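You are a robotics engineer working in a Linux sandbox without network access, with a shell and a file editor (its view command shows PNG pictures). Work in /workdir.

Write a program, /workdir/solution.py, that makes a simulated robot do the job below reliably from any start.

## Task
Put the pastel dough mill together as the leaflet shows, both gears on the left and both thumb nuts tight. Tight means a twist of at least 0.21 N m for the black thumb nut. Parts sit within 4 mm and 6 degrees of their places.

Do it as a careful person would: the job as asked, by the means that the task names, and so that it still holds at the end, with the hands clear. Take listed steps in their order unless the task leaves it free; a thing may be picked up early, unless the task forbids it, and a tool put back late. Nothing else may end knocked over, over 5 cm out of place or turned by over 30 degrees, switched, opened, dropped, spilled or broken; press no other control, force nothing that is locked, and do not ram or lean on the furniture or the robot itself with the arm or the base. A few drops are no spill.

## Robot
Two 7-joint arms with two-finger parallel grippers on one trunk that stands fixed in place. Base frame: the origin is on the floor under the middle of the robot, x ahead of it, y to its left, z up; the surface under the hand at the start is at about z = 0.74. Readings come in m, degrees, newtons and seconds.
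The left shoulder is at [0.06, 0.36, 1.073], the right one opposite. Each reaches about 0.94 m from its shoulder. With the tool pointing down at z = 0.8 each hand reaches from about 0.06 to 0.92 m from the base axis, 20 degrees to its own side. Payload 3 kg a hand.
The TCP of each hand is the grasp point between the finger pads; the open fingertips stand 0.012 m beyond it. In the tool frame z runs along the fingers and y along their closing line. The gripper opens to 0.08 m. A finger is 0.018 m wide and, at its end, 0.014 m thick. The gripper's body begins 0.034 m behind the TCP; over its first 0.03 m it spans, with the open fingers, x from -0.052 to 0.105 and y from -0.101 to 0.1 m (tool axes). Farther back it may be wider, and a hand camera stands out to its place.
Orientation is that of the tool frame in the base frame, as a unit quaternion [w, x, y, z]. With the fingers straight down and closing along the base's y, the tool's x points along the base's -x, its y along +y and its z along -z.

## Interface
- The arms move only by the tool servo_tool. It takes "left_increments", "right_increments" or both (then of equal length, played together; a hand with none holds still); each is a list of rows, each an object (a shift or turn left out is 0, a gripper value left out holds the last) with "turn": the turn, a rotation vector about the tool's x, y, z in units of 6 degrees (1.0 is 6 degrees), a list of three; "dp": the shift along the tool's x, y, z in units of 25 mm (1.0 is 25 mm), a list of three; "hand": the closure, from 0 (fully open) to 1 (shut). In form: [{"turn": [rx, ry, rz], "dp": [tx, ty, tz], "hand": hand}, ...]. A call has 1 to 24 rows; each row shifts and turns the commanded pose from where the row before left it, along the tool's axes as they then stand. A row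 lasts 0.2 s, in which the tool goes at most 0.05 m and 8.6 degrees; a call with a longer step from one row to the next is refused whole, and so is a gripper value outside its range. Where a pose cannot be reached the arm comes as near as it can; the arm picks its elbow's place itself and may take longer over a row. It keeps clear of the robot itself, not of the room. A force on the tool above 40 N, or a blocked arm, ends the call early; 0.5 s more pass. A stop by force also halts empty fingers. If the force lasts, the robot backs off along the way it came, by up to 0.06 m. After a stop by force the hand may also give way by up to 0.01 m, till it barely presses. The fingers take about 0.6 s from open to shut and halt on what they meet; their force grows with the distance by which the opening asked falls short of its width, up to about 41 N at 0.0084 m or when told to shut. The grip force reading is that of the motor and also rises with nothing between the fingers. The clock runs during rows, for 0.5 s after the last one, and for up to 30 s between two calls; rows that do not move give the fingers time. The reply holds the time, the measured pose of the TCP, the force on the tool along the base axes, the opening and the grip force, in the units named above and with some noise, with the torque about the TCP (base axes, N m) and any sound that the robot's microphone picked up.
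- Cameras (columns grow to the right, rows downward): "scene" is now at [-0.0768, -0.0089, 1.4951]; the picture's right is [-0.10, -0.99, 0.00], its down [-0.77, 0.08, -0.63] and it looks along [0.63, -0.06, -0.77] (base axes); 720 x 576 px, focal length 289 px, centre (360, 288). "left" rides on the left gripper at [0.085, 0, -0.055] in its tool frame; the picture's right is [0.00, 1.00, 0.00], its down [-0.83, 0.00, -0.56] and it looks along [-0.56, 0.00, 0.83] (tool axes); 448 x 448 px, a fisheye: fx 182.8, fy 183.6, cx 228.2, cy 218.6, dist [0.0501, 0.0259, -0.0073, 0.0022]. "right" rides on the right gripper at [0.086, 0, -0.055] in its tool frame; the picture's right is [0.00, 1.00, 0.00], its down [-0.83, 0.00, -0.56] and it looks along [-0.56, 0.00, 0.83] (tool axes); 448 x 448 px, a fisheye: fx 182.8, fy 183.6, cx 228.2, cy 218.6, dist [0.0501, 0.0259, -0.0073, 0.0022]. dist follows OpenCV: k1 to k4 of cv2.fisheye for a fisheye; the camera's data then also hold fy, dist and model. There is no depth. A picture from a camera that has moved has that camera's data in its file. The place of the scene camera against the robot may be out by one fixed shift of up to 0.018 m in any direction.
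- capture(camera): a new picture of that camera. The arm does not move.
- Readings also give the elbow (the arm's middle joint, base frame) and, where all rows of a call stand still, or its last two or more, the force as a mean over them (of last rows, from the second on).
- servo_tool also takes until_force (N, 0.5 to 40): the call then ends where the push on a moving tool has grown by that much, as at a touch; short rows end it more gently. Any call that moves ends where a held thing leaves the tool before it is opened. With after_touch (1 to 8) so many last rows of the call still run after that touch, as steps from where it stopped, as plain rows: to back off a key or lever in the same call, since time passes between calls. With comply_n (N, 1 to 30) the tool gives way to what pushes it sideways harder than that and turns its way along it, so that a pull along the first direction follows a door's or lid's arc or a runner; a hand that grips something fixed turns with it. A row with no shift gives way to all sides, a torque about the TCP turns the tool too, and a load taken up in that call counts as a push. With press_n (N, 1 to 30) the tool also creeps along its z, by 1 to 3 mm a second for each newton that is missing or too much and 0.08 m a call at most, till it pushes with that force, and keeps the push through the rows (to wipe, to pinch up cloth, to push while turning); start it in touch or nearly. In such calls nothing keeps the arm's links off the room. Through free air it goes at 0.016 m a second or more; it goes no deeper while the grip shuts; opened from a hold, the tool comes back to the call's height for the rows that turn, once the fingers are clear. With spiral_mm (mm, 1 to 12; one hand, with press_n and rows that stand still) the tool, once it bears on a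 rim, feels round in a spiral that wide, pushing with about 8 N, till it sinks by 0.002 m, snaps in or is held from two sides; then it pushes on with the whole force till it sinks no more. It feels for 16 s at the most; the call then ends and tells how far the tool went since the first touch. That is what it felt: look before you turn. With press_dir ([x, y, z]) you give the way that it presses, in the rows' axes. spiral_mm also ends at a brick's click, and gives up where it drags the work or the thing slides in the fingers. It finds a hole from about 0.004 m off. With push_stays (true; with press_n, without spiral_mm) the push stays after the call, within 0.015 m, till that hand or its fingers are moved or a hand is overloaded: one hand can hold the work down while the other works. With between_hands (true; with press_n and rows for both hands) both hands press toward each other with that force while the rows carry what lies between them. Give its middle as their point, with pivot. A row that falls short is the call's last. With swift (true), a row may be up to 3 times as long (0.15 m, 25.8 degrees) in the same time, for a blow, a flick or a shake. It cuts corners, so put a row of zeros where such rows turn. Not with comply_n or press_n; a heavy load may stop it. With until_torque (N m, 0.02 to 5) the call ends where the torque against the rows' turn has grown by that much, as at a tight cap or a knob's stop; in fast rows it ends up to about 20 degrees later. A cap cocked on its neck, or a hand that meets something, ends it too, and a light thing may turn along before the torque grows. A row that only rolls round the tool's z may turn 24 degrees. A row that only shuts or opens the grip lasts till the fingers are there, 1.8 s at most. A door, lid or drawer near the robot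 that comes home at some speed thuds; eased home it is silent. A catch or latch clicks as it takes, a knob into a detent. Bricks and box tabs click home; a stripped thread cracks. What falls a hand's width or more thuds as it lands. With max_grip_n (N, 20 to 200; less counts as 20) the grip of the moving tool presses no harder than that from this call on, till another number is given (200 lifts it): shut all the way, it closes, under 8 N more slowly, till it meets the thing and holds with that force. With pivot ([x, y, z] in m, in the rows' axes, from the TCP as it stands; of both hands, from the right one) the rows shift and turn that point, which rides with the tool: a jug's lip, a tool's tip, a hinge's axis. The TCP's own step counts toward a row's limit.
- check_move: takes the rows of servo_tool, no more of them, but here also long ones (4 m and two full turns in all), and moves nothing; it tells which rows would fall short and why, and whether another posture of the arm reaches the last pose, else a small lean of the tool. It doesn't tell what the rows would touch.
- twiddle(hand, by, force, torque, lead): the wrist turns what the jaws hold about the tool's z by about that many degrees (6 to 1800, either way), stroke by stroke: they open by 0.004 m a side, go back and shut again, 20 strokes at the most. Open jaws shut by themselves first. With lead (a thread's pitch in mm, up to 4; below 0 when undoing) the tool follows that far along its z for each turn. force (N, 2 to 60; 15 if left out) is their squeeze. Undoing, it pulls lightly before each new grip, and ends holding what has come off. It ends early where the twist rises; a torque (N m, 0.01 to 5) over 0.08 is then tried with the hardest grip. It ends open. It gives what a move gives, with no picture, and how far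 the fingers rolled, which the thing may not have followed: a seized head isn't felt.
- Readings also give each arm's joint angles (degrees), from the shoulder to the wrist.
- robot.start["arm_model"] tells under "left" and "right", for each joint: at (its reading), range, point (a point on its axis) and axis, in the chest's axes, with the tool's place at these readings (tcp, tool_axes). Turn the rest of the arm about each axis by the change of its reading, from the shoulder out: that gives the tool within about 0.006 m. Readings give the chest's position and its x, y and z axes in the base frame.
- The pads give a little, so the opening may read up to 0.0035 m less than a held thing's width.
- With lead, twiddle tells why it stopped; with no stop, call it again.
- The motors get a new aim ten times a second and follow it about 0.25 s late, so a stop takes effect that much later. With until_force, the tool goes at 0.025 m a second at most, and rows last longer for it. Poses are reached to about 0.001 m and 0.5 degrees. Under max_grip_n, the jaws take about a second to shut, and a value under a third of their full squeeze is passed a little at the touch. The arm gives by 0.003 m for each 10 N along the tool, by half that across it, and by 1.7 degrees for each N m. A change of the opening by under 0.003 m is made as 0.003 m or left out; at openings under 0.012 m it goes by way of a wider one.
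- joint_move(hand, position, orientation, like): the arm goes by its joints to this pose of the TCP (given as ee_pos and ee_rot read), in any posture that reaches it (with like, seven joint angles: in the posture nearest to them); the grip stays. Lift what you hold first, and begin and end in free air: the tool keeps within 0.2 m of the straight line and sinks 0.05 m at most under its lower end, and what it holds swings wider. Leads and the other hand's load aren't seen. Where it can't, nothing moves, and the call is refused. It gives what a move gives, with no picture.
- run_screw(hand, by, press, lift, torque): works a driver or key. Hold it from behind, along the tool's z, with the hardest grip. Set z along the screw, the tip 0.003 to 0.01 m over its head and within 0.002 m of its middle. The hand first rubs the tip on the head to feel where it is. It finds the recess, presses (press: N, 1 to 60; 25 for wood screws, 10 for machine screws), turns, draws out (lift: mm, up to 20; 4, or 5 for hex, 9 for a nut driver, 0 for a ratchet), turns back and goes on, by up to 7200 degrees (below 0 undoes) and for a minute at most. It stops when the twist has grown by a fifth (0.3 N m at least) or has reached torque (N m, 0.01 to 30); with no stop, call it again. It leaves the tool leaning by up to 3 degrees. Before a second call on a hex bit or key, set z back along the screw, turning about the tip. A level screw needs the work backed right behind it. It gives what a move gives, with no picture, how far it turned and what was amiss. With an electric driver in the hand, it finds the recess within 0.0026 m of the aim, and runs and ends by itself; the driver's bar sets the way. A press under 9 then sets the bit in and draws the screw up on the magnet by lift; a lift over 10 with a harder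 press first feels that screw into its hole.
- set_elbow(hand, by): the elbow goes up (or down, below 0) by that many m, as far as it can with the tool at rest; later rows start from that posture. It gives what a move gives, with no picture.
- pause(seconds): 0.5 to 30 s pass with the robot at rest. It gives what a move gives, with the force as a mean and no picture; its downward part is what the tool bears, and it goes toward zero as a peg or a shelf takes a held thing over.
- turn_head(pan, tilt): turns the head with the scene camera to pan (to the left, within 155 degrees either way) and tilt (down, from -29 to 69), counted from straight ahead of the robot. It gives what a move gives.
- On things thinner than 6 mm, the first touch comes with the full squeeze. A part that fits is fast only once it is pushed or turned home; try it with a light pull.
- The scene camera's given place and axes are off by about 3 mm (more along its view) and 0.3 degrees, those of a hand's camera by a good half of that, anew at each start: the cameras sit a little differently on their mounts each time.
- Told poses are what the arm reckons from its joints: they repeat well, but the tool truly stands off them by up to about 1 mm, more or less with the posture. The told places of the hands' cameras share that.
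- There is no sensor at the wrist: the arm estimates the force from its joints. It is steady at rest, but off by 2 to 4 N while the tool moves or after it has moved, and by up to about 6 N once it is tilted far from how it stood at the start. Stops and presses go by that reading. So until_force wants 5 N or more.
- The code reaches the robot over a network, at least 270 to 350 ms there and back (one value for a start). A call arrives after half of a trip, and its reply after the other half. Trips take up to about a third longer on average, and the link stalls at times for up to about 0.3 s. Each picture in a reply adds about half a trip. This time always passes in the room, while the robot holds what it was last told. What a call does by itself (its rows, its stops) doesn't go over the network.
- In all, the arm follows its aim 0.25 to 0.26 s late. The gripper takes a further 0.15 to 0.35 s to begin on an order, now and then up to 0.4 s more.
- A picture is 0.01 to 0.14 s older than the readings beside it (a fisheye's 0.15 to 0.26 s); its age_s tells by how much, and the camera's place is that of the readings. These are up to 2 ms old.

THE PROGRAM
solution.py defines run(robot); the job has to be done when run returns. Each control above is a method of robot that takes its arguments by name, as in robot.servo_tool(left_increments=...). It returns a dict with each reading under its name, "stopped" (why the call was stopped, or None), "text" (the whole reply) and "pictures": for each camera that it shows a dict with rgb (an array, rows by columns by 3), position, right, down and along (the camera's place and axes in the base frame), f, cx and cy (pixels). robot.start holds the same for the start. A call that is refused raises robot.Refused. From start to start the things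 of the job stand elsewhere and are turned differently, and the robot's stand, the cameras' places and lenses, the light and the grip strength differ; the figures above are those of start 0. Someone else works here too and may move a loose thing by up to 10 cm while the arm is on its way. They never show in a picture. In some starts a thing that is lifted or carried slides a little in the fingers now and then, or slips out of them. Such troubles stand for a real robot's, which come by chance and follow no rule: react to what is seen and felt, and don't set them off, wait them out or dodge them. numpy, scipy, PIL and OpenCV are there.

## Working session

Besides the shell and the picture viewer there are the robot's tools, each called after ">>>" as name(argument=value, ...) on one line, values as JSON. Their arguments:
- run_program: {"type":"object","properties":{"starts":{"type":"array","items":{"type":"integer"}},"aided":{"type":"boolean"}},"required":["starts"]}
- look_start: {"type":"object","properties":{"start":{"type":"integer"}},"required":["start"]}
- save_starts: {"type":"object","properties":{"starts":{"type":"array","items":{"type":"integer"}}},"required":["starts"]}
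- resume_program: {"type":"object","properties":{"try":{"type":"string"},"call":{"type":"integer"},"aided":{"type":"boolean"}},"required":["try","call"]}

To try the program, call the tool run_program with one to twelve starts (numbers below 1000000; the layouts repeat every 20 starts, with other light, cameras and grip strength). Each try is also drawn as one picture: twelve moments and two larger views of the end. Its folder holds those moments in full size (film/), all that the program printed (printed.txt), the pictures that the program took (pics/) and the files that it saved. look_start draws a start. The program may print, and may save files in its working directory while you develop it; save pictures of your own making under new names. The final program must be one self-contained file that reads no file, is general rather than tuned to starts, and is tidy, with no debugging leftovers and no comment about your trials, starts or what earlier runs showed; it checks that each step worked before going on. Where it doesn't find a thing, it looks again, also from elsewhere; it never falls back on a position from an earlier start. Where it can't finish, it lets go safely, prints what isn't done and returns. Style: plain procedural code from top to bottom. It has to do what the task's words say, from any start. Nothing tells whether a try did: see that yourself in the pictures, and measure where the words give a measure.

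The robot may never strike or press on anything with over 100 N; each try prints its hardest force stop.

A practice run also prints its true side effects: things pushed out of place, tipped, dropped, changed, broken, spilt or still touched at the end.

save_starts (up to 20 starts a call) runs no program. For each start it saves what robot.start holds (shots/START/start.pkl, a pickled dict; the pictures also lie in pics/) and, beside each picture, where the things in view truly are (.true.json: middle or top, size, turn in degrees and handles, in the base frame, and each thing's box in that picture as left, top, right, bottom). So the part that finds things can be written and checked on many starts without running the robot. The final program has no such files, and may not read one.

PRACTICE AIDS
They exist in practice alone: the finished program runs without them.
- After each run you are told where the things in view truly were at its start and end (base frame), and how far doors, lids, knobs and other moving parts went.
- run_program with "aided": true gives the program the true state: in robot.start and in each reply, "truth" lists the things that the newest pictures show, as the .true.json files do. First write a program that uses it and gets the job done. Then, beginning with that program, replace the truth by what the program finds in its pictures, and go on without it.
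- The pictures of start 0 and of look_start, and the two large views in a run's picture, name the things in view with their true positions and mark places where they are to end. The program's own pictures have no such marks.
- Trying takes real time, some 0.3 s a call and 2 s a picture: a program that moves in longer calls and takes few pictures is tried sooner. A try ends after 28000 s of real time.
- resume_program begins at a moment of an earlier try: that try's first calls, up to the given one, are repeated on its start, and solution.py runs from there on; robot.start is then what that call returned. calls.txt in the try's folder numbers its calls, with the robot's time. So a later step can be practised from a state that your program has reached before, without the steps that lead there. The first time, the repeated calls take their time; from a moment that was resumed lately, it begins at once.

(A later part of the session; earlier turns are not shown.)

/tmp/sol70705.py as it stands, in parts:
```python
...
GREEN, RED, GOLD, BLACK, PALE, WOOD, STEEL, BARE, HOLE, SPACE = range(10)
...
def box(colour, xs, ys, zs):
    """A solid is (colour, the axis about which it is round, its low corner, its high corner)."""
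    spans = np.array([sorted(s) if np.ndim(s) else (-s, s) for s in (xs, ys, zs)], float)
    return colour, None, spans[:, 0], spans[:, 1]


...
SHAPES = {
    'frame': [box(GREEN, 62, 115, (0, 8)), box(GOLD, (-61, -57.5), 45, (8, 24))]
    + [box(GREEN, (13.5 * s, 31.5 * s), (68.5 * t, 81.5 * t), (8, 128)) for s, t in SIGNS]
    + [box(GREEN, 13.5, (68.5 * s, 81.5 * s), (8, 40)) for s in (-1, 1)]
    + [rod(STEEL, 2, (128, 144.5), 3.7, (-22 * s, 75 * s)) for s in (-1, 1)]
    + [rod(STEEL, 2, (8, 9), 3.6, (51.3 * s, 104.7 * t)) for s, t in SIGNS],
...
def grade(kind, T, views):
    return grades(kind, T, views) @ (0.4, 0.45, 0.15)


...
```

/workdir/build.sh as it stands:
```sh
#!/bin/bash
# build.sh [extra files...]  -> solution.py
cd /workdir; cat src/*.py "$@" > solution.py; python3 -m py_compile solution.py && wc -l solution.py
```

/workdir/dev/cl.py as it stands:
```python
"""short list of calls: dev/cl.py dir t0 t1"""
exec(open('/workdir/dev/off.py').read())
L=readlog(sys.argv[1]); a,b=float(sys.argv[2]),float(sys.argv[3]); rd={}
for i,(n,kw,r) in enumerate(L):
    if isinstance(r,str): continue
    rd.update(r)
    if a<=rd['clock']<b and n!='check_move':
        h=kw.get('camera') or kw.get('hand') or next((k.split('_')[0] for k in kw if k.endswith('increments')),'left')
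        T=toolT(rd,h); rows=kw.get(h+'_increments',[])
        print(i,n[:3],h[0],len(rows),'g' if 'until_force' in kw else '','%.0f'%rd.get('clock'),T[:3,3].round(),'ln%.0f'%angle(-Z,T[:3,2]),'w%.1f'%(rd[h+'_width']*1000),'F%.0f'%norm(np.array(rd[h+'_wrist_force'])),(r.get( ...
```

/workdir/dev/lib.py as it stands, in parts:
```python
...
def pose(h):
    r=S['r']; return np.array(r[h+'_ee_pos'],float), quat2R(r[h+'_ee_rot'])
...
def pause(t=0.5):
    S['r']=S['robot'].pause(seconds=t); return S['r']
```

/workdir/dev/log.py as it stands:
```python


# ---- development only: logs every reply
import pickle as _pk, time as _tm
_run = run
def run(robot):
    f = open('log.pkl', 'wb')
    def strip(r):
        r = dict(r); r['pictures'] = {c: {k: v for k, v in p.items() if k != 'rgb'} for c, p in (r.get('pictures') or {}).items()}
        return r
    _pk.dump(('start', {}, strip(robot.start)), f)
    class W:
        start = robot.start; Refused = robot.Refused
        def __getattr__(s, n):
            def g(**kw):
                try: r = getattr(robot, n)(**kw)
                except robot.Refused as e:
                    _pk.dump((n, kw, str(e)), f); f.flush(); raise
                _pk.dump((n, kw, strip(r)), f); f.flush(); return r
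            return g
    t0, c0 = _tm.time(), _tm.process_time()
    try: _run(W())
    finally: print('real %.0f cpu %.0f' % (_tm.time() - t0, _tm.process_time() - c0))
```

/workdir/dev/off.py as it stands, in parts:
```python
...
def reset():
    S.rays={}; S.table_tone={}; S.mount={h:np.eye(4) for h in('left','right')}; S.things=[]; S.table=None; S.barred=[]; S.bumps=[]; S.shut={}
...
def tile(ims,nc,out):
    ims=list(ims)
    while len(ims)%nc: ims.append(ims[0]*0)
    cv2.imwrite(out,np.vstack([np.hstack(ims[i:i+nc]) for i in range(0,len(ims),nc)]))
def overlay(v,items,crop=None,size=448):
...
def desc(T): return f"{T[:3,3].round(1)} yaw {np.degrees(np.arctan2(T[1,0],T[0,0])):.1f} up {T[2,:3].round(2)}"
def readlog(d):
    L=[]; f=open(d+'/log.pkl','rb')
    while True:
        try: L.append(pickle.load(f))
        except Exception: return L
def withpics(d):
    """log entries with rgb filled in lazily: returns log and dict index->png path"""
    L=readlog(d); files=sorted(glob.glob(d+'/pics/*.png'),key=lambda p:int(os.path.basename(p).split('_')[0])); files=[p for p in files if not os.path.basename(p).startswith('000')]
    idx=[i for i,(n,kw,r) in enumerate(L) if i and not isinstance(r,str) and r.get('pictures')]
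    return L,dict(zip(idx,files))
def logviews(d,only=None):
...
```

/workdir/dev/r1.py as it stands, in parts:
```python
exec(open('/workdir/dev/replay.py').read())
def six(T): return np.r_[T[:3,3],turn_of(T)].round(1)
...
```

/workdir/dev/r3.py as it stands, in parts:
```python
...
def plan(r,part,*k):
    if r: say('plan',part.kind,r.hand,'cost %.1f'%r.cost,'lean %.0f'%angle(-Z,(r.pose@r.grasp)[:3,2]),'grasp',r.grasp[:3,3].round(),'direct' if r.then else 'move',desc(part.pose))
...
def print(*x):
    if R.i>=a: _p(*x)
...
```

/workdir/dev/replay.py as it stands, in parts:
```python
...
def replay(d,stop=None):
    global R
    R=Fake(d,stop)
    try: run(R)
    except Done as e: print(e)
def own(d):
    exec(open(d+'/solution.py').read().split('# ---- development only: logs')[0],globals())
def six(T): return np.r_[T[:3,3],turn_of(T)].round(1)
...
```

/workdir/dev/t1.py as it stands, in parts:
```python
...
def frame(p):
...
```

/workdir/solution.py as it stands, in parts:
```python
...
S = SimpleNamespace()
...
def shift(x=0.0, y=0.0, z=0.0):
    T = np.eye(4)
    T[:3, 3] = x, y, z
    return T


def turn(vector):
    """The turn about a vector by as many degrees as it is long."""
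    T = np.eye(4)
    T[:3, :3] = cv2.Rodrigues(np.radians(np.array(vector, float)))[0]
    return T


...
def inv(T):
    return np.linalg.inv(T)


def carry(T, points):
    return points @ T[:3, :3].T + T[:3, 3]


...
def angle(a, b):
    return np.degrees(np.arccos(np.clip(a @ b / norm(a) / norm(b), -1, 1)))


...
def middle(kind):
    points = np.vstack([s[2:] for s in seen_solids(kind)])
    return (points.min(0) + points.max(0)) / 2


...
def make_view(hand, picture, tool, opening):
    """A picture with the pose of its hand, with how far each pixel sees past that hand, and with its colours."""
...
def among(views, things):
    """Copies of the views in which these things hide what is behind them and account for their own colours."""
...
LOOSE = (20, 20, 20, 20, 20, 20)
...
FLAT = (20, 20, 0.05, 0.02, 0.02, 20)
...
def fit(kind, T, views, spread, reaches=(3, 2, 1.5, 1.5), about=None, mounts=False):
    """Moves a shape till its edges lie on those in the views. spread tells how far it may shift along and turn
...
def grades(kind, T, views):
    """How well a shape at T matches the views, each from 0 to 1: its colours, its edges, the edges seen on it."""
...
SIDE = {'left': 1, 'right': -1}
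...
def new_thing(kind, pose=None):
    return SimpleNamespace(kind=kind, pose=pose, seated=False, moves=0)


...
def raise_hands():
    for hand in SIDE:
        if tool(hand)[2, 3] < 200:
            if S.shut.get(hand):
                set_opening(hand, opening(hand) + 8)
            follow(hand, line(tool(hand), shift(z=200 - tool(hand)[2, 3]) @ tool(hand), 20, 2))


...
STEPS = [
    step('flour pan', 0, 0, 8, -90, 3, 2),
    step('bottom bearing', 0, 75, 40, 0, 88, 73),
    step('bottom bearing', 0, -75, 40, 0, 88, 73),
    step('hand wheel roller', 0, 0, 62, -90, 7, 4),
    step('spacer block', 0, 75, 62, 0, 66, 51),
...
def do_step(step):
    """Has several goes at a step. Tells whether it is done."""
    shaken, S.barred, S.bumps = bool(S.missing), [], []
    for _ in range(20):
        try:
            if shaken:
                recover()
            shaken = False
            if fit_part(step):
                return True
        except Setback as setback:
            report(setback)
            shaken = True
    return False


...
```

View /workdir/viz/a.png

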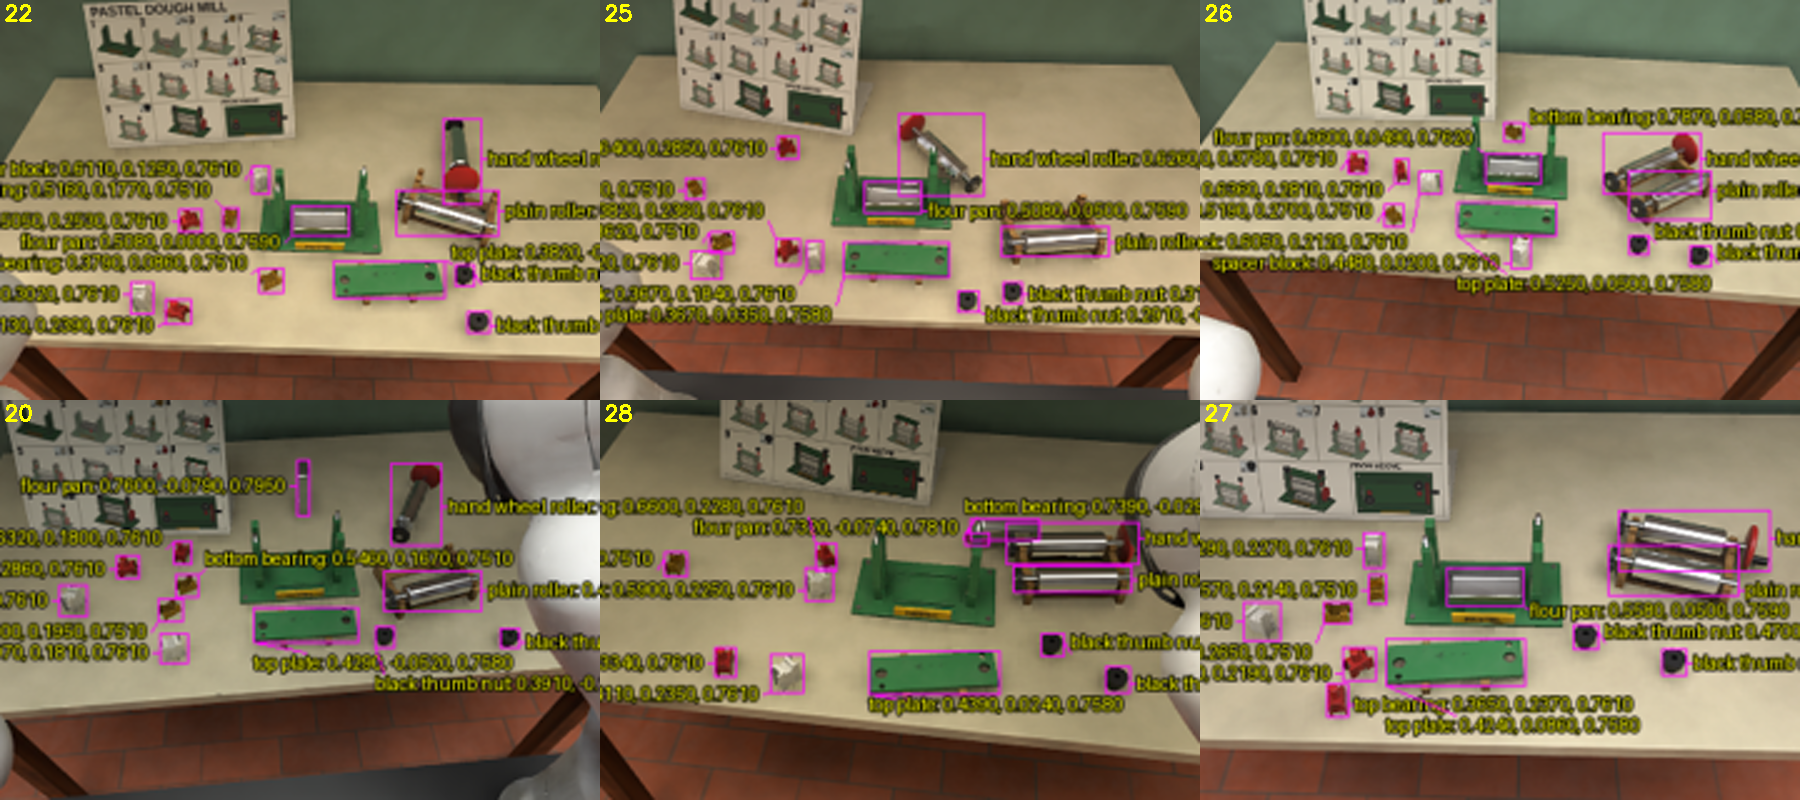

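```bash
cd /workdir; for x in "20 745 752" "28 448 456" "26 230 238"; do set -- $x; awk -v a=$2 -v b=$3 '$2>=a && $2<=b' runs/034_start$1/calls.txt | tr '\n' ';'; echo; done; python3 dev/cl.py runs/034_start20 725 780
cat > dev/h_resume.py <<'E'


# ---- development only: starts in the middle of an earlier try, first step only
STEPS[:] = STEPS[:1]
_find, _pick = find_workplace, pick_up
def find_workplace():
    S.mishap = True; raise_hands(); return _find()
def _at(T):
    A = inv(S.frame.pose) @ T
    return '%.0f,%.0f,%.0f up%.1f,%.1f,%.1f' % (*A[:3, 3], *A[2, :3])
def pick_up(part, plan):
    print('  ', part.kind[:5], _at(plan.pose), 'fit' if plan.then else 'move w%.0f/%.0f ln%.0f' % (plan.width, plan.span, angle(-Z, (plan.pose @ plan.grasp)[:3, 2])))
    _pick(part, plan)
E
cat > dev/h_resume2.py <<'E'

_run2 = run
def run(robot):
    s = dict(robot.start)
    s.update(robot.pause(seconds=0.5))
    s['pictures'] = {h: robot.capture(camera=h)['pictures'][h] for h in SIDE}
    class V:
        start = s; Refused = robot.Refused
        def __getattr__(self, n): return getattr(robot, n)
    _run2(V())
E
./build.sh dev/h_resume.py dev/log.py dev/h_resume2.py; sed -i 's/for _ in range(20):/for _ in range(2):/' solution.py
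```

```text
307 746.1 s servo_tool;308 747.6 s servo_tool;309 749.0 s servo_tool;310 751.0 s servo_tool;311 751.3 s capture;
175 450.1 s servo_tool;176 451.1 s servo_tool;177 455.4 s servo_tool;178 455.6 s capture;
87 232.1 s servo_tool;88 233.3 s servo_tool;
297 ser r 16  725 [ 762. -163.  103.] ln28 w75.7 F2  
298 cap r 0  725 [ 762. -163.  103.] ln28 w75.7 F2  
299 ser r 5  728 [ 762. -163.  200.] ln28 w75.7 F1  
301 ser r 18  734 [ 760. -157.  122.] ln28 w75.7 F2  
302 cap r 0  734 [ 760. -157.  122.] ln28 w75.7 F2  
303 ser r 1  736 [ 760. -157.  122.] ln28 w71.8 F2  
304 ser r 16  741 [ 764. -154.  104.] ln28 w71.8 F3  
305 cap r 0  741 [ 764. -154.  104.] ln28 w71.8 F3  
306 ser r 7 g 744 [ 760. -154.   70.] ln28 w71.8 F4  
307 ser r 8 g 746 [ 759. -155.   32.] ln28 w71.8 F4  
308 ser r 3 g 748 [ 758. -155.   24.] ln28 w71.8 F4  
309 ser r 3 g 749 [ 758. -156.   20.] ln28 w71.8 F4  
310 ser r 1  751 [ 758. -156.   20.] ln28 w56.2 F5  
311 cap r 0  751 [ 758. -156.   20.] ln28 w56.2 F5  
313 ser r 21  759 [761. -84.  93.] ln56 w56.2 F4  
314 ser r 6 g 761 [760. -83.  66.] ln56 w56.2 F4  
315 ser r 5 g 762 [760. -83.  62.] ln56 w56.2 F7  
316 ser r 1  764 [760. -83.  60.] ln56 w64.0 F4  
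318 ser r 14  770 [732. -80. 134.] ln10 w64.0 F3  
319 cap r 0  770 [732. -80. 134.] ln10 w64.0 F3  
320 ser r 1  772 [732. -80. 134.] ln10 w42.1 F3  
321 ser r 16  776 [733. -80. 159.] ln10 w42.1 F2  
322 cap r 0  776 [733. -80. 159.] ln10 w42.1 F2  
323 ser r 3  778 [733. -81. 199.] ln10 w42.1 F1  
1570 solution.py
```

>>> resume_program(try="runs/034_start22", call=69, aided=true)

```text
start 22: the program ran to its end; ended at 323 s after 42 calls; force stops 0; side effects: none; picture: runs/035_start22/film.png
truly, at the start (base frame, m): flour pan middle [0.514, 0.334, 0.751], turned 178.0 degrees; bottom bearing middle [0.379, 0.086, 0.751], turned -148.0 degrees; bottom bearing middle [0.516, 0.177, 0.751], turned 80.0 degrees; hand wheel roller middle [0.679, -0.29, 0.773], turned 173.0 degrees; spacer block middle [0.611, 0.125, 0.761], turned 120.0 degrees; spacer block middle [0.331, 0.302, 0.761], turned -86.0 degrees; plain roller middle [0.516, -0.236, 0.78], turned -111.0 degrees; top bearing middle [0.501, 0.251, 0.761], turned 100.0 degrees; top bearing middle [0.313, 0.239, 0.761], turned -15.0 degrees; top plate middle [0.382, -0.119, 0.758], turned -85.0 degrees; black thumb nut middle [0.395, -0.254, 0.752], turned 141.0 degrees; black thumb nut middle [0.307, -0.26, 0.752], turned 155.0 degrees; roller rest middle [0.551, -0.256, 0.761], turned -111.0 degrees
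truly, at the end (base frame, m): flour pan middle [0.508, 0.0, 0.759], turned 91.0 degrees; bottom bearing middle [0.379, 0.086, 0.751], turned -148.0 degrees; bottom bearing middle [0.516, 0.177, 0.751], turned 80.0 degrees; hand wheel roller middle [0.679, -0.29, 0.773], turned 173.0 degrees; spacer block middle [0.611, 0.125, 0.761], turned 120.0 degrees; spacer block middle [0.331, 0.302, 0.761], turned -86.0 degrees; plain roller middle [0.516, -0.236, 0.78], turned -111.0 degrees; top bearing middle [0.505, 0.253, 0.761], turned 26.0 degrees; top bearing middle [0.313, 0.239, 0.761], turned -15.0 degrees; top plate middle [0.382, -0.119, 0.758], turned -85.0 degrees; black thumb nut middle [0.395, -0.254, 0.752], turned 141.0 degrees; black thumb nut middle [0.307, -0.26, 0.752], turned 155.0 degrees
The mill is together.
real 138 cpu 54
```

>>> resume_program(try="runs/034_start28", call=176, aided=true)

```text
start 28: the program ran to its end; ended at 726 s after 94 calls; force stops 0; side effects: none; picture: runs/036_start28/film.png
truly, at the start (base frame, m): flour pan middle [0.736, 0.403, 0.751], turned -37.0 degrees; bottom bearing middle [0.616, 0.481, 0.751], turned 93.0 degrees; bottom bearing middle [0.738, -0.03, 0.751], turned 34.0 degrees; hand wheel roller middle [0.712, -0.195, 0.78], turned -83.0 degrees; spacer block middle [0.411, 0.235, 0.761], turned 51.0 degrees; spacer block middle [0.59, 0.225, 0.761], turned -147.0 degrees; plain roller middle [0.629, -0.182, 0.78], turned -83.0 degrees; top bearing middle [0.66, 0.228, 0.761], turned -53.0 degrees; top bearing middle [0.427, 0.334, 0.761], turned -80.0 degrees; top plate middle [0.439, 0.024, 0.758], turned -80.0 degrees; black thumb nut middle [0.511, -0.149, 0.752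], turned 81.0 degrees; black thumb nut middle [0.458, -0.239, 0.752], turned 72.0 degrees; roller rest middle [0.67, -0.184, 0.761], turned -83.0 degrees; wooden rest middle [0.439, 0.024, 0.747], turned -80.0 degrees
truly, at the end (base frame, m): flour pan middle [0.732, -0.074, 0.781], turned 109.0 degrees; bottom bearing middle [0.739, -0.029, 0.751], turned 35.0 degrees; hand wheel roller middle [0.712, -0.195, 0.78], turned -82.0 degrees; spacer block middle [0.411, 0.235, 0.761], turned 51.0 degrees; spacer block middle [0.59, 0.225, 0.761], turned -147.0 degrees; plain roller middle [0.629, -0.182, 0.78], turned -83.0 degrees; top bearing middle [0.66, 0.228, 0.761], turned -53.0 degrees; top plate middle [0.439, 0.024, 0.758], turned -80.0 degrees; black thumb nut middle [0.511, -0.149, 0.752], turned 81.0 degrees; black thumb nut middle [0.458, -0.239, 0.752], turned 72.0 degrees
   flour 132,-126,20 up0.0,0.7,0.7 move w2/4 ln44
At 574 s, not everything lies where it was seen.
   flour 119,-127,20 up0.0,0.7,0.7 move w2/4 ln44
At 716 s, not everything lies where it was seen.
Not done: flour pan
real 282 cpu 111
```

>>> resume_program(try="runs/034_start26", call=88, aided=true)

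```text
start 26: the program ran to its end; ended at 368 s after 44 calls; force stops 0; side effects: none; picture: runs/037_start26/film.png
truly, at the start (base frame, m): flour pan middle [0.524, 0.367, 0.751], turned 61.0 degrees; bottom bearing middle [0.787, 0.058, 0.751], turned -36.0 degrees; bottom bearing middle [0.519, 0.27, 0.751], turned 133.0 degrees; hand wheel roller middle [0.682, -0.239, 0.78], turned -55.0 degrees; spacer block middle [0.605, 0.212, 0.761], turned 173.0 degrees; spacer block middle [0.448, 0.02, 0.761], turned -112.0 degrees; plain roller middle [0.602, -0.265, 0.78], turned -55.0 degrees; top bearing middle [0.649, 0.378, 0.761], turned -170.0 degrees; top bearing middle [0.636, 0.281, 0.761], turned -68.0 degrees; top plate middle [0.525, 0.05, 0.758], turned -90.0 degrees; black thumb nut middle [0.487, -0.193, 0.752], turned -178.0 degrees; black thumb nut middle [0.471, -0.299, 0.752], turned -115.0 degrees; roller rest middle [0.639, -0.248, 0.761], turned -55.0 degrees; wooden rest middle [0.525, 0.05, 0.747], turned -90.0 degrees
truly, at the end (base frame, m): flour pan middle [0.66, 0.049, 0.762], turned 90.0 degrees; bottom bearing middle [0.787, 0.058, 0.751], turned -36.0 degrees; bottom bearing middle [0.519, 0.27, 0.751], turned 133.0 degrees; hand wheel roller middle [0.682, -0.239, 0.78], turned -55.0 degrees; spacer block middle [0.605, 0.212, 0.761], turned 173.0 degrees; spacer block middle [0.448, 0.02, 0.761], turned -112.0 degrees; plain roller middle [0.602, -0.265, 0.78], turned -55.0 degrees; top bearing middle [0.649, 0.378, 0.761], turned -170.0 degrees; top bearing middle [0.636, 0.281, 0.761], turned -68.0 degrees; top plate middle [0.525, 0.05, 0.758], turned -90.0 degrees; black thumb nut middle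 [0.487, -0.193, 0.752], turned -178.0 degrees; black thumb nut middle [0.471, -0.299, 0.752], turned -115.0 degrees
The mill is together.
real 145 cpu 53
```

>>> resume_program(try="runs/034_start20", call=323, aided=true)

```text
start 20: the program ran to its end; ended at 1035 s after 81 calls; force stops 0; side effects: ps pan was dropped, not set down; picture: runs/038_start20/film.png
truly, at the start (base frame, m): flour pan middle [0.372, 0.304, 0.751], turned -85.0 degrees; bottom bearing middle [0.49, 0.195, 0.751], turned 35.0 degrees; bottom bearing middle [0.546, 0.167, 0.751], turned 28.0 degrees; hand wheel roller middle [0.667, -0.099, 0.769], turned 97.0 degrees; spacer block middle [0.401, 0.182, 0.761], turned -156.0 degrees; spacer block middle [0.521, 0.374, 0.761], turned -116.0 degrees; plain roller middle [0.471, -0.294, 0.78], turned -78.0 degrees; top bearing middle [0.632, 0.18, 0.761], turned -107.0 degrees; top bearing middle [0.599, 0.286, 0.761], turned 8.0 degrees; top plate middle [0.429, -0.052, 0.758], turned -91.0 degrees; black thumb nut middle [0.391, -0.19, 0.752], turned -162.0 degrees; black thumb nut middle [0.369, -0.409, 0.752], turned -163.0 degrees; roller rest middle [0.512, -0.293, 0.761], turned -78.0 degrees; leaflet middle [0.797, 0.286, 0.873], turned -94.0 degrees; wooden rest middle [0.429, -0.052, 0.747], turned -91.0 degrees
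truly, at the end (base frame, m): flour pan middle [0.76, -0.079, 0.795], turned -92.0 degrees; bottom bearing middle [0.49, 0.195, 0.751], turned 35.0 degrees; bottom bearing middle [0.546, 0.167, 0.751], turned 28.0 degrees; hand wheel roller middle [0.731, -0.324, 0.769], turned -29.0 degrees; spacer block middle [0.397, 0.181, 0.761], turned -162.0 degrees; spacer block middle [0.521, 0.374, 0.761], turned -116.0 degrees; plain roller middle [0.471, -0.294, 0.78], turned -78.0 degrees; top bearing middle [0.632, 0.18, 0.761], turned -107.0 degrees; top bearing middle [0.599, 0.286, 0.761], turned 8.0 degrees; top plate middle [0.429, -0.052, 0.758], turned -91.0 degrees; black thumb nut middle [0.391, -0.19, 0.752], turned -162.0 degrees; black thumb nut middle [0.369, -0.409, 0.752], turned -163.0 degrees
   flour 204,-19,55 up-1.0,0.0,0.0 move w56/56 ln50
At 995 s, not everything lies where it was seen.
   flour 202,-41,55 up1.0,0.0,-0.0 move w22/22 ln10
At 1027 s, not everything lies where it was seen.
Not done: flour pan
real 262 cpu 98
```

```bash
cd /workdir; cat > /tmp/a2.py <<'E'
exec(open('/workdir/dev/off.py').read())
for d in sys.argv[1:]:
    L=readlog(d); last=None
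    for i,(n,kw,r) in enumerate(L):
        if isinstance(r,str): continue
        for t in r.get('truth') or []:
            if t['name']=='flour pan':
                s=str({k:v for k,v in t.items() if k not in('box','name','size')})
                if s!=last: print(d[5:],i,s); last=s
    print([i for i,(n,kw,r) in enumerate(L) if n=='capture'], len(glob.glob(d+'/pics/*.png')))
E
python3 /tmp/a2.py runs/035* runs/036* runs/037* runs/038*; ls runs/035_start22/pics | head -8
```

```text
035_start22 0 {'centre': [0.508, 0.0, 0.759], 'yaw': 91.0, 'tilt': 0, 'foot_top_z': [0.748, 0.77]}
[4, 6, 8, 11, 13, 15, 17, 19, 22, 25, 27, 30, 32, 34, 36] 17
036_start28 0 {'centre': [0.732, -0.074, 0.781], 'yaw': 109.0, 'tilt': 56, 'foot_top_z': [0.74, 0.823]}
[3, 5, 7, 10, 12, 14, 16, 18, 21, 25, 27, 30, 34, 37, 42, 44, 46, 48, 50, 52, 55, 57, 59, 62, 64, 66, 69, 71, 73, 76, 78, 80, 85, 88] 36
037_start26 0 {'centre': [0.66, 0.049, 0.762], 'yaw': 90.0, 'tilt': 5, 'foot_top_z': [0.748, 0.775]}
[5, 7, 9, 12, 14, 16, 18, 20, 23, 27, 29, 32, 34, 36, 38] 17
038_start20 0 {'centre': [0.76, -0.079, 0.795], 'yaw': -92.0, 'tilt': 90, 'foot_top_z': [0.74, 0.85]}
[4, 6, 8, 11, 13, 15, 17, 19, 22, 25, 27, 30, 32, 34, 36, 39, 41, 43, 46, 48, 50, 53, 55, 57, 60, 63, 66, 68, 70, 73, 76] 33
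094_left.json
094_left.png
095_right.json
095_right.png
100_left.json
100_left.png
102_left.json
102_left.png
```

```bash
cd /workdir; python3 - <<'E'
s=open('dev/off.py').read()
s=s.replace("""    return L,dict(zip(idx,files))""","""    if len(files)==len(idx)+2: return L,dict(zip(idx,files[2:]))
    return L,dict(zip(idx,files))""")
open('dev/off.py','w').write(s)
E
cat > /tmp/a3.py <<'E'
exec(open('/workdir/dev/off.py').read())
ims=[]
for d,calls,c in (('runs/035_start22',(32,34,36),(508,0,19)),('runs/037_start26',(34,36,38),(660,49,22)),('runs/036_start28',(34,37,42),(732,-74,41)),('runs/038_start20',(36,66,76),(760,-79,55))):
    reset()
    for v in logviews(d,calls):
        if v['call'] in calls:
            im=overlay(v,[],(np.array(c),85),380); cv2.putText(im,d[5:8]+' %d'%v['call'],(2,14),0,0.5,(0,255,255),1); ims.append(im)
tile([ims[i] for i in (0,3,6,9,1,4,7,10,2,5,8,11)],4,'viz/a.png')
E
python3 /tmp/a3.py
```

```text
(no output)
```

View /workdir/viz/a.png

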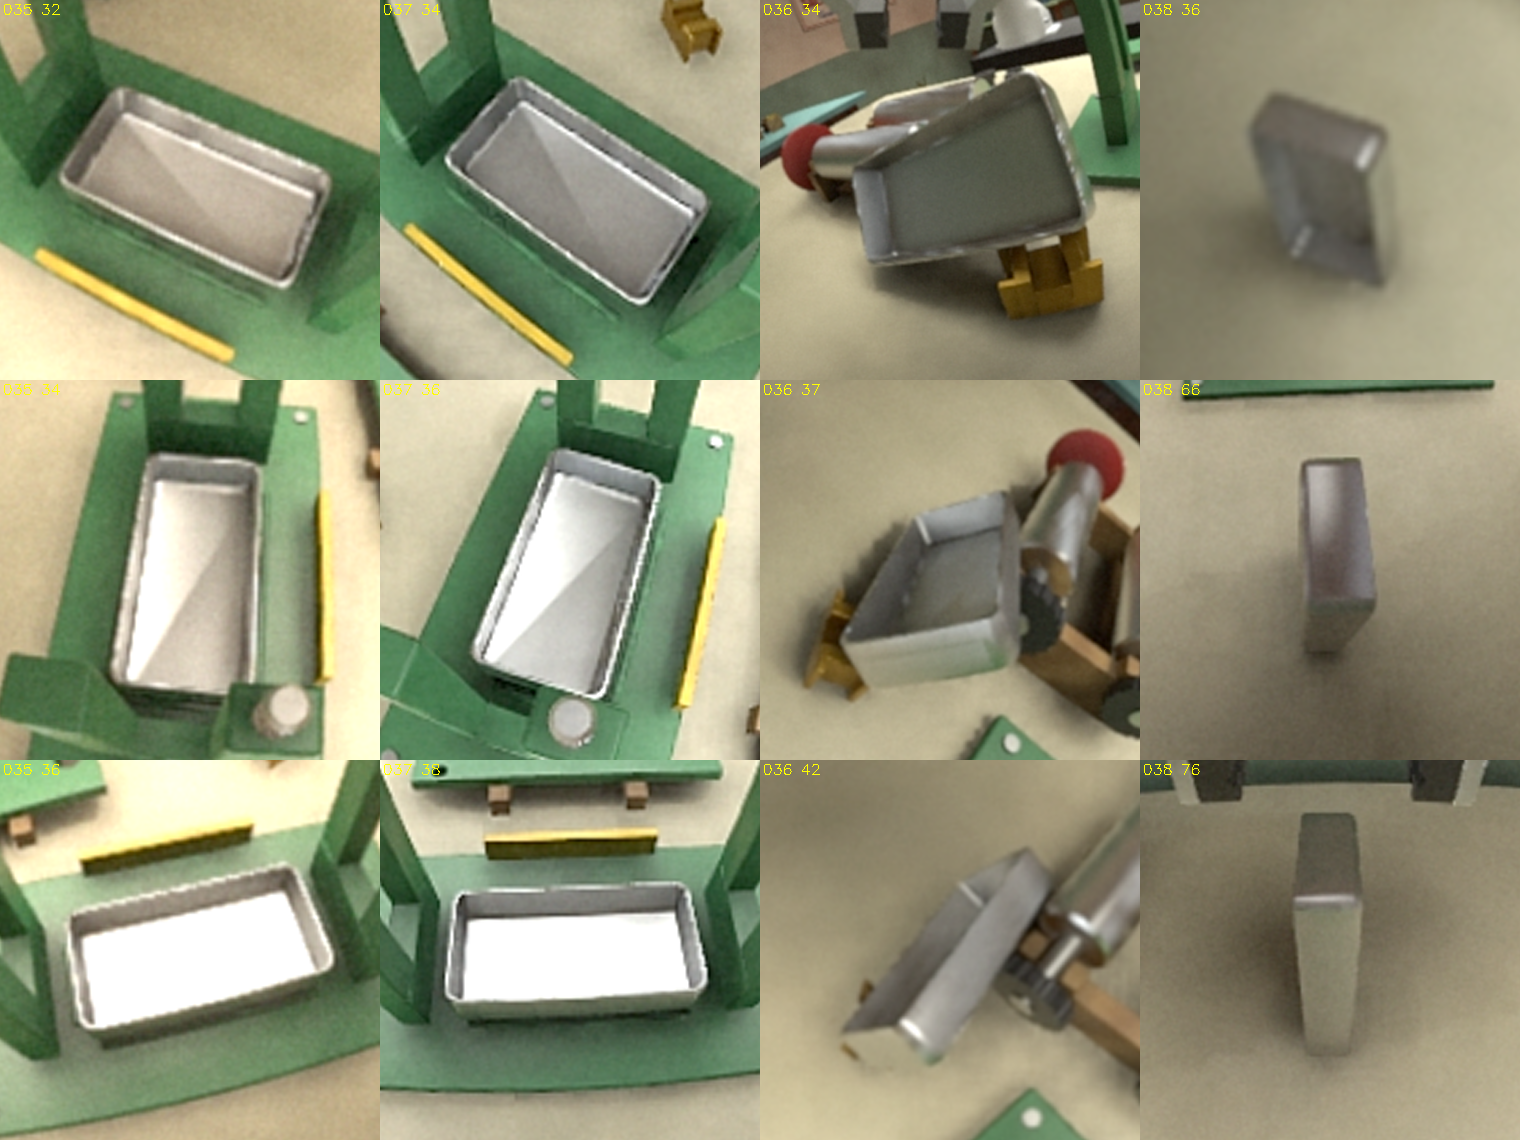

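```bash
cd /workdir; cat > dev/pan1.py <<'E'
"""views of resumed runs with calibrated mounts, pickled for pan work"""
exec(open('/workdir/dev/replay.py').read())
import io,contextlib
for d in sys.argv[1:]:
    exec(open(d+'/solution.py').read().split('# ---- development only: logs')[0],globals())
    out=[]
    _look=look
    def look(hand):
        v=_look(hand); v['call']=R.i; out.append(v); return v
    snap={}
    _s=search
    def search(views):
        _s(views)
        if not snap: snap.update(things=[(t.kind,t.pose.copy()) for t in S.things],mount=dict(S.mount),table=S.table,tone=dict(S.table_tone))
    with contextlib.redirect_stdout(io.StringIO()): replay(d)
    snap['views']=[dict(call=v['call'],hand=v['hand'],lens=v['lens'],tool=v['tool'],free=v['free']) for v in out]
    pickle.dump(snap,open('/tmp/pan_%s.pkl'%d.split('/')[-1][:3],'wb')); print(d,len(out),[desc(inv(S.frame.pose)@T) for k,T in snap['things'] if k=='flour pan'])
E
(python3 dev/pan1.py runs/035_start22 runs/036_start28 & python3 dev/pan1.py runs/037_start26 runs/038_start20; wait)
cat > dev/panlib.py <<'E'
exec(open('/workdir/dev/off.py').read())
def load(n):
    d=pickle.load(open('/tmp/pan_%s.pkl'%n,'rb')); reset(); S.mount=d['mount']; S.table=d['table']; S.table_tone=d['tone']; S.mishap=True
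    S.things=[new_thing(k,T) for k,T in d['things'] if k!='flour pan']; S.frame=S.things[0]
    V={}
    for v in d['views']:
        w=make_view(v['hand'],v['lens'],v['tool'],80); w['free']=v['free']; w['call']=v['call']; V[v['call']]=w
    return V,[T for k,T in d['things'] if k=='flour pan']
E
cat > /tmp/a4.py <<'E'
exec(open('/workdir/dev/panlib.py').read())
V,P=load('035'); k='flour pan'; vs=among([V[c] for c in (32,34,36)],S.things)
T=fit(k,S.frame.pose@STEPS[0].seat,vs,LOOSE); print(desc(inv(S.frame.pose)@T),grades(k,T,vs))
U=fit(k,T@shift(z=22)@turn(180*X),vs,LOOSE); print(desc(inv(S.frame.pose)@U),grades(k,U,vs))
T=S.frame.pose@STEPS[0].seat
ims=[overlay(v,[(k,T)],(T[:3,3]+10*Z,65),700) for v in vs[:3]]
V,P=load('038'); vs=among([V[c] for c in (66,76,73)],S.things)
T=shift(760,-79,55)@turn(-2*Z)@turn(90*Y)@shift(z=-11)
for A in (T,T@shift(z=22)@turn(180*X)):
    A=fit(k,A,vs,FLAT); print(desc(A),grades(k,A,vs))
ims+=[overlay(v,[(k,A)],(carry(A,middle(k)),65),700) for v in vs[:3]]
tile([ims[i] for i in (0,1,2,4)],2,'viz/a.png')
E
python3 /tmp/a4.py
```

```text
runs/037_start26 15 ['[ 1.8 -0.8  8.3] yaw 90.3 up [ 0. -0.  1.]']
runs/038_start20 31 []
runs/035_start22 15 ['[0.8 0.2 8.1] yaw 90.8 up [ 0. -0.  1.]']
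runs/036_start28 34 ['[ 132.1 -125.9   20.1] yaw 101.4 up [0.   0.69 0.72]']
[ 0.  -0.1  8.2] yaw -90.2 up [ 0.01 -0.01  1.  ] [0.84 0.54 0.57]
[-0.   0.2 32. ] yaw -89.6 up [-0. -0. -1.] [0.86 0.72 0.3 ]
[749.2 -79.4  55. ] yaw -57.2 up [-1. -0.  0.] [0.1  0.11 0.2 ]
[771.1 -80.   55. ] yaw 155.2 up [-1. -0.  0.] [0.1  0.09 0.2 ]
```

View /workdir/viz/a.png

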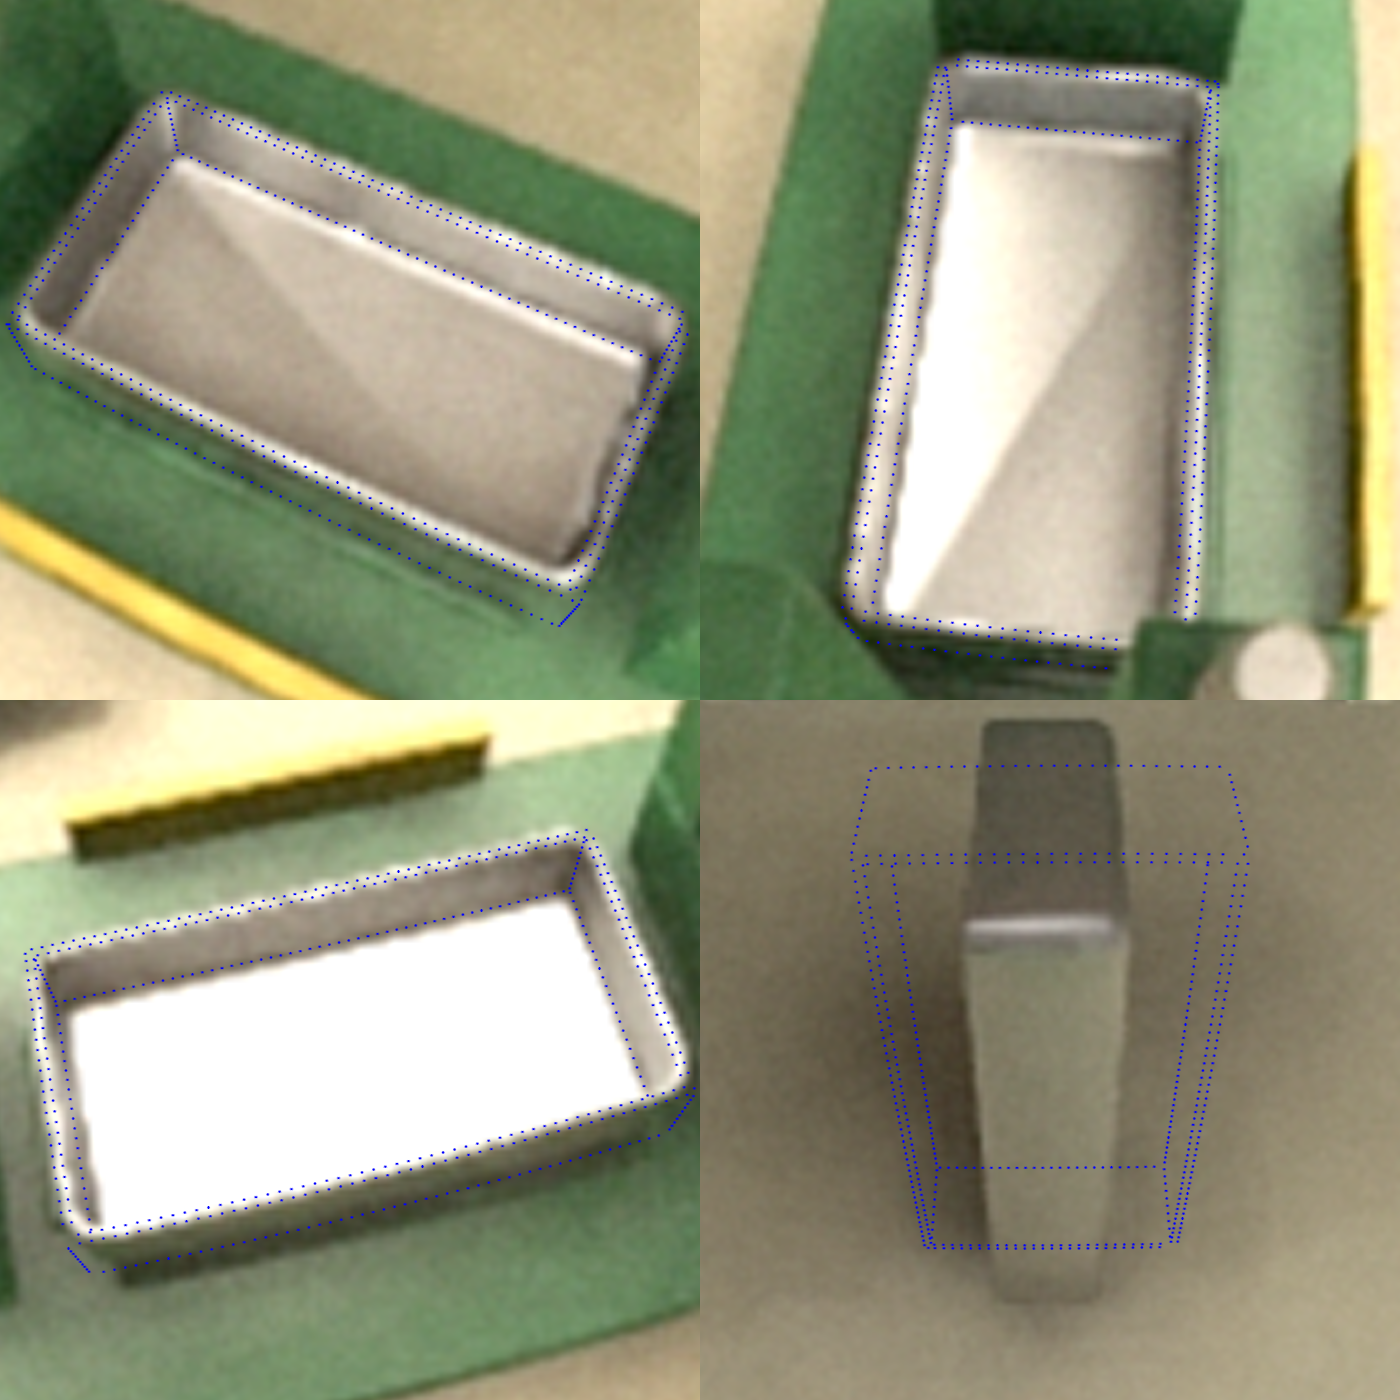

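```bash
cd /workdir; cat > /tmp/a5.py <<'E'
exec(open('/workdir/dev/panlib.py').read())
k='flour pan'
def model(a,b,w,fl,h=22):
    SHAPES[k]=[box(PALE,a,b,(0,fl))]+[box(PALE,a,((b-w)*s,b*s),(fl,h)) for s in(-1,1)]+[box(PALE,((a-w)*s,a*s),b-w,(fl,h)) for s in(-1,1)]
    for f in (creases,cloud,middle,extent,marks): f.cache_clear()
flip=shift(z=22)@turn(180*X)
D=[]
V,P=load('035'); D.append(('seat',among([V[c] for c in (32,34,36)],S.things),S.frame.pose@STEPS[0].seat,S.mount,LOOSE))
V,P=load('037'); D.append(('rib',among([V[c] for c in (34,36,38)],S.things),S.frame.pose@shift(2,-1,11)@turn(-90*Z)@turn(-5*X),S.mount,LOOSE))
V,P=load('038'); T=shift(760,-79,55)@turn(88*Z)@turn(90*Y)@shift(z=-11); print(sorted(V))
D.append(('end close',among([V[c] for c in (73,76)],S.things),T,S.mount,FLAT)); D.append(('end round',among([V[c] for c in (66,68,70)],S.things),T,S.mount,FLAT)); D.append(('end survey',among([V[c] for c in (36,39,41,43,46,48)],S.things),T,S.mount,FLAT))
for m in ((55,28,1.5,1.5),(55,28,2.2,1),(55.3,28.3,2.5,1),(55.5,28.5,3,1),(55.5,28.5,3,0.3),(55,28,3,1)):
    model(*m); print(m)
    for n,vs,T,mo,sp in D:
        S.mount=mo; out=[]
        for A in (T,T@flip):
            A=fit(k,A,vs,sp); out+=[grades(k,A,vs),round(grade(k,A,vs),2)]
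        print('  ',n,*out)
E
python3 /tmp/a5.py
```

```text
[4, 6, 8, 11, 13, 15, 17, 19, 22, 25, 27, 30, 32, 34, 36, 39, 41, 43, 46, 48, 50, 53, 55, 57, 60, 63, 66, 68, 70, 73, 76]
(55, 28, 1.5, 1.5)
   seat [0.84 0.54 0.57] 0.66 [0.86 0.72 0.31] 0.72
   rib [0.86 0.56 0.56] 0.68 [0.88 0.56 0.32] 0.65
   end close [0.19 0.44 0.55] 0.36 [0.19 0.39 0.61] 0.34
   end round [0.43 0.53 0.55] 0.49 [0.44 0.47 0.51] 0.46
   end survey [0.35 0.63 0.86] 0.55 [0.35 0.61 0.78] 0.53
(55, 28, 2.2, 1)
   seat [0.86 0.6  0.61] 0.7 [0.86 0.73 0.31] 0.72
   rib [0.87 0.58 0.61] 0.7 [0.88 0.56 0.32] 0.65
   end close [0.19 0.44 0.55] 0.36 [0.19 0.41 0.62] 0.36
   end round [0.43 0.52 0.54] 0.49 [0.44 0.47 0.52] 0.46
   end survey [0.35 0.62 0.86] 0.55 [0.35 0.61 0.77] 0.53
(55.3, 28.3, 2.5, 1)
   seat [0.86 0.58 0.63] 0.7 [0.86 0.63 0.3 ] 0.67
   rib [0.87 0.57 0.62] 0.7 [0.87 0.53 0.31] 0.63
   end close [0.19 0.43 0.53] 0.35 [0.19 0.39 0.62] 0.34
   end round [0.43 0.48 0.5 ] 0.46 [0.43 0.43 0.49] 0.44
   end survey [0.34 0.58 0.85] 0.53 [0.34 0.59 0.77] 0.52
(55.5, 28.5, 3, 1)
   seat [0.85 0.58 0.64] 0.7 [0.85 0.58 0.3 ] 0.65
   rib [0.86 0.55 0.64] 0.69 [0.87 0.53 0.3 ] 0.63
   end close [0.19 0.42 0.52] 0.34 [0.19 0.36 0.6 ] 0.33
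   end round [0.43 0.44 0.5 ] 0.45 [0.43 0.39 0.49] 0.42
   end survey [0.34 0.55 0.85] 0.51 [0.34 0.57 0.76] 0.5
(55.5, 28.5, 3, 0.3)
   seat [0.85 0.58 0.64] 0.7 [0.85 0.58 0.3 ] 0.65
   rib [0.86 0.55 0.64] 0.69 [0.87 0.53 0.3 ] 0.63
   end close [0.19 0.42 0.52] 0.34 [0.19 0.36 0.6 ] 0.33
   end round [0.43 0.44 0.49] 0.44 [0.43 0.39 0.49] 0.42
   end survey [0.34 0.55 0.85] 0.51 [0.34 0.57 0.76] 0.51
(55, 28, 3, 1)
   seat [0.86 0.66 0.64] 0.74 [0.87 0.73 0.31] 0.72
   rib [0.87 0.57 0.65] 0.7 [0.88 0.56 0.32] 0.65
   end close [0.19 0.44 0.55] 0.36 [0.19 0.36 0.62] 0.33
   end round [0.43 0.51 0.52] 0.48 [0.44 0.45 0.52] 0.45
   end survey [0.35 0.59 0.86] 0.53 [0.35 0.6  0.78] 0.53
```

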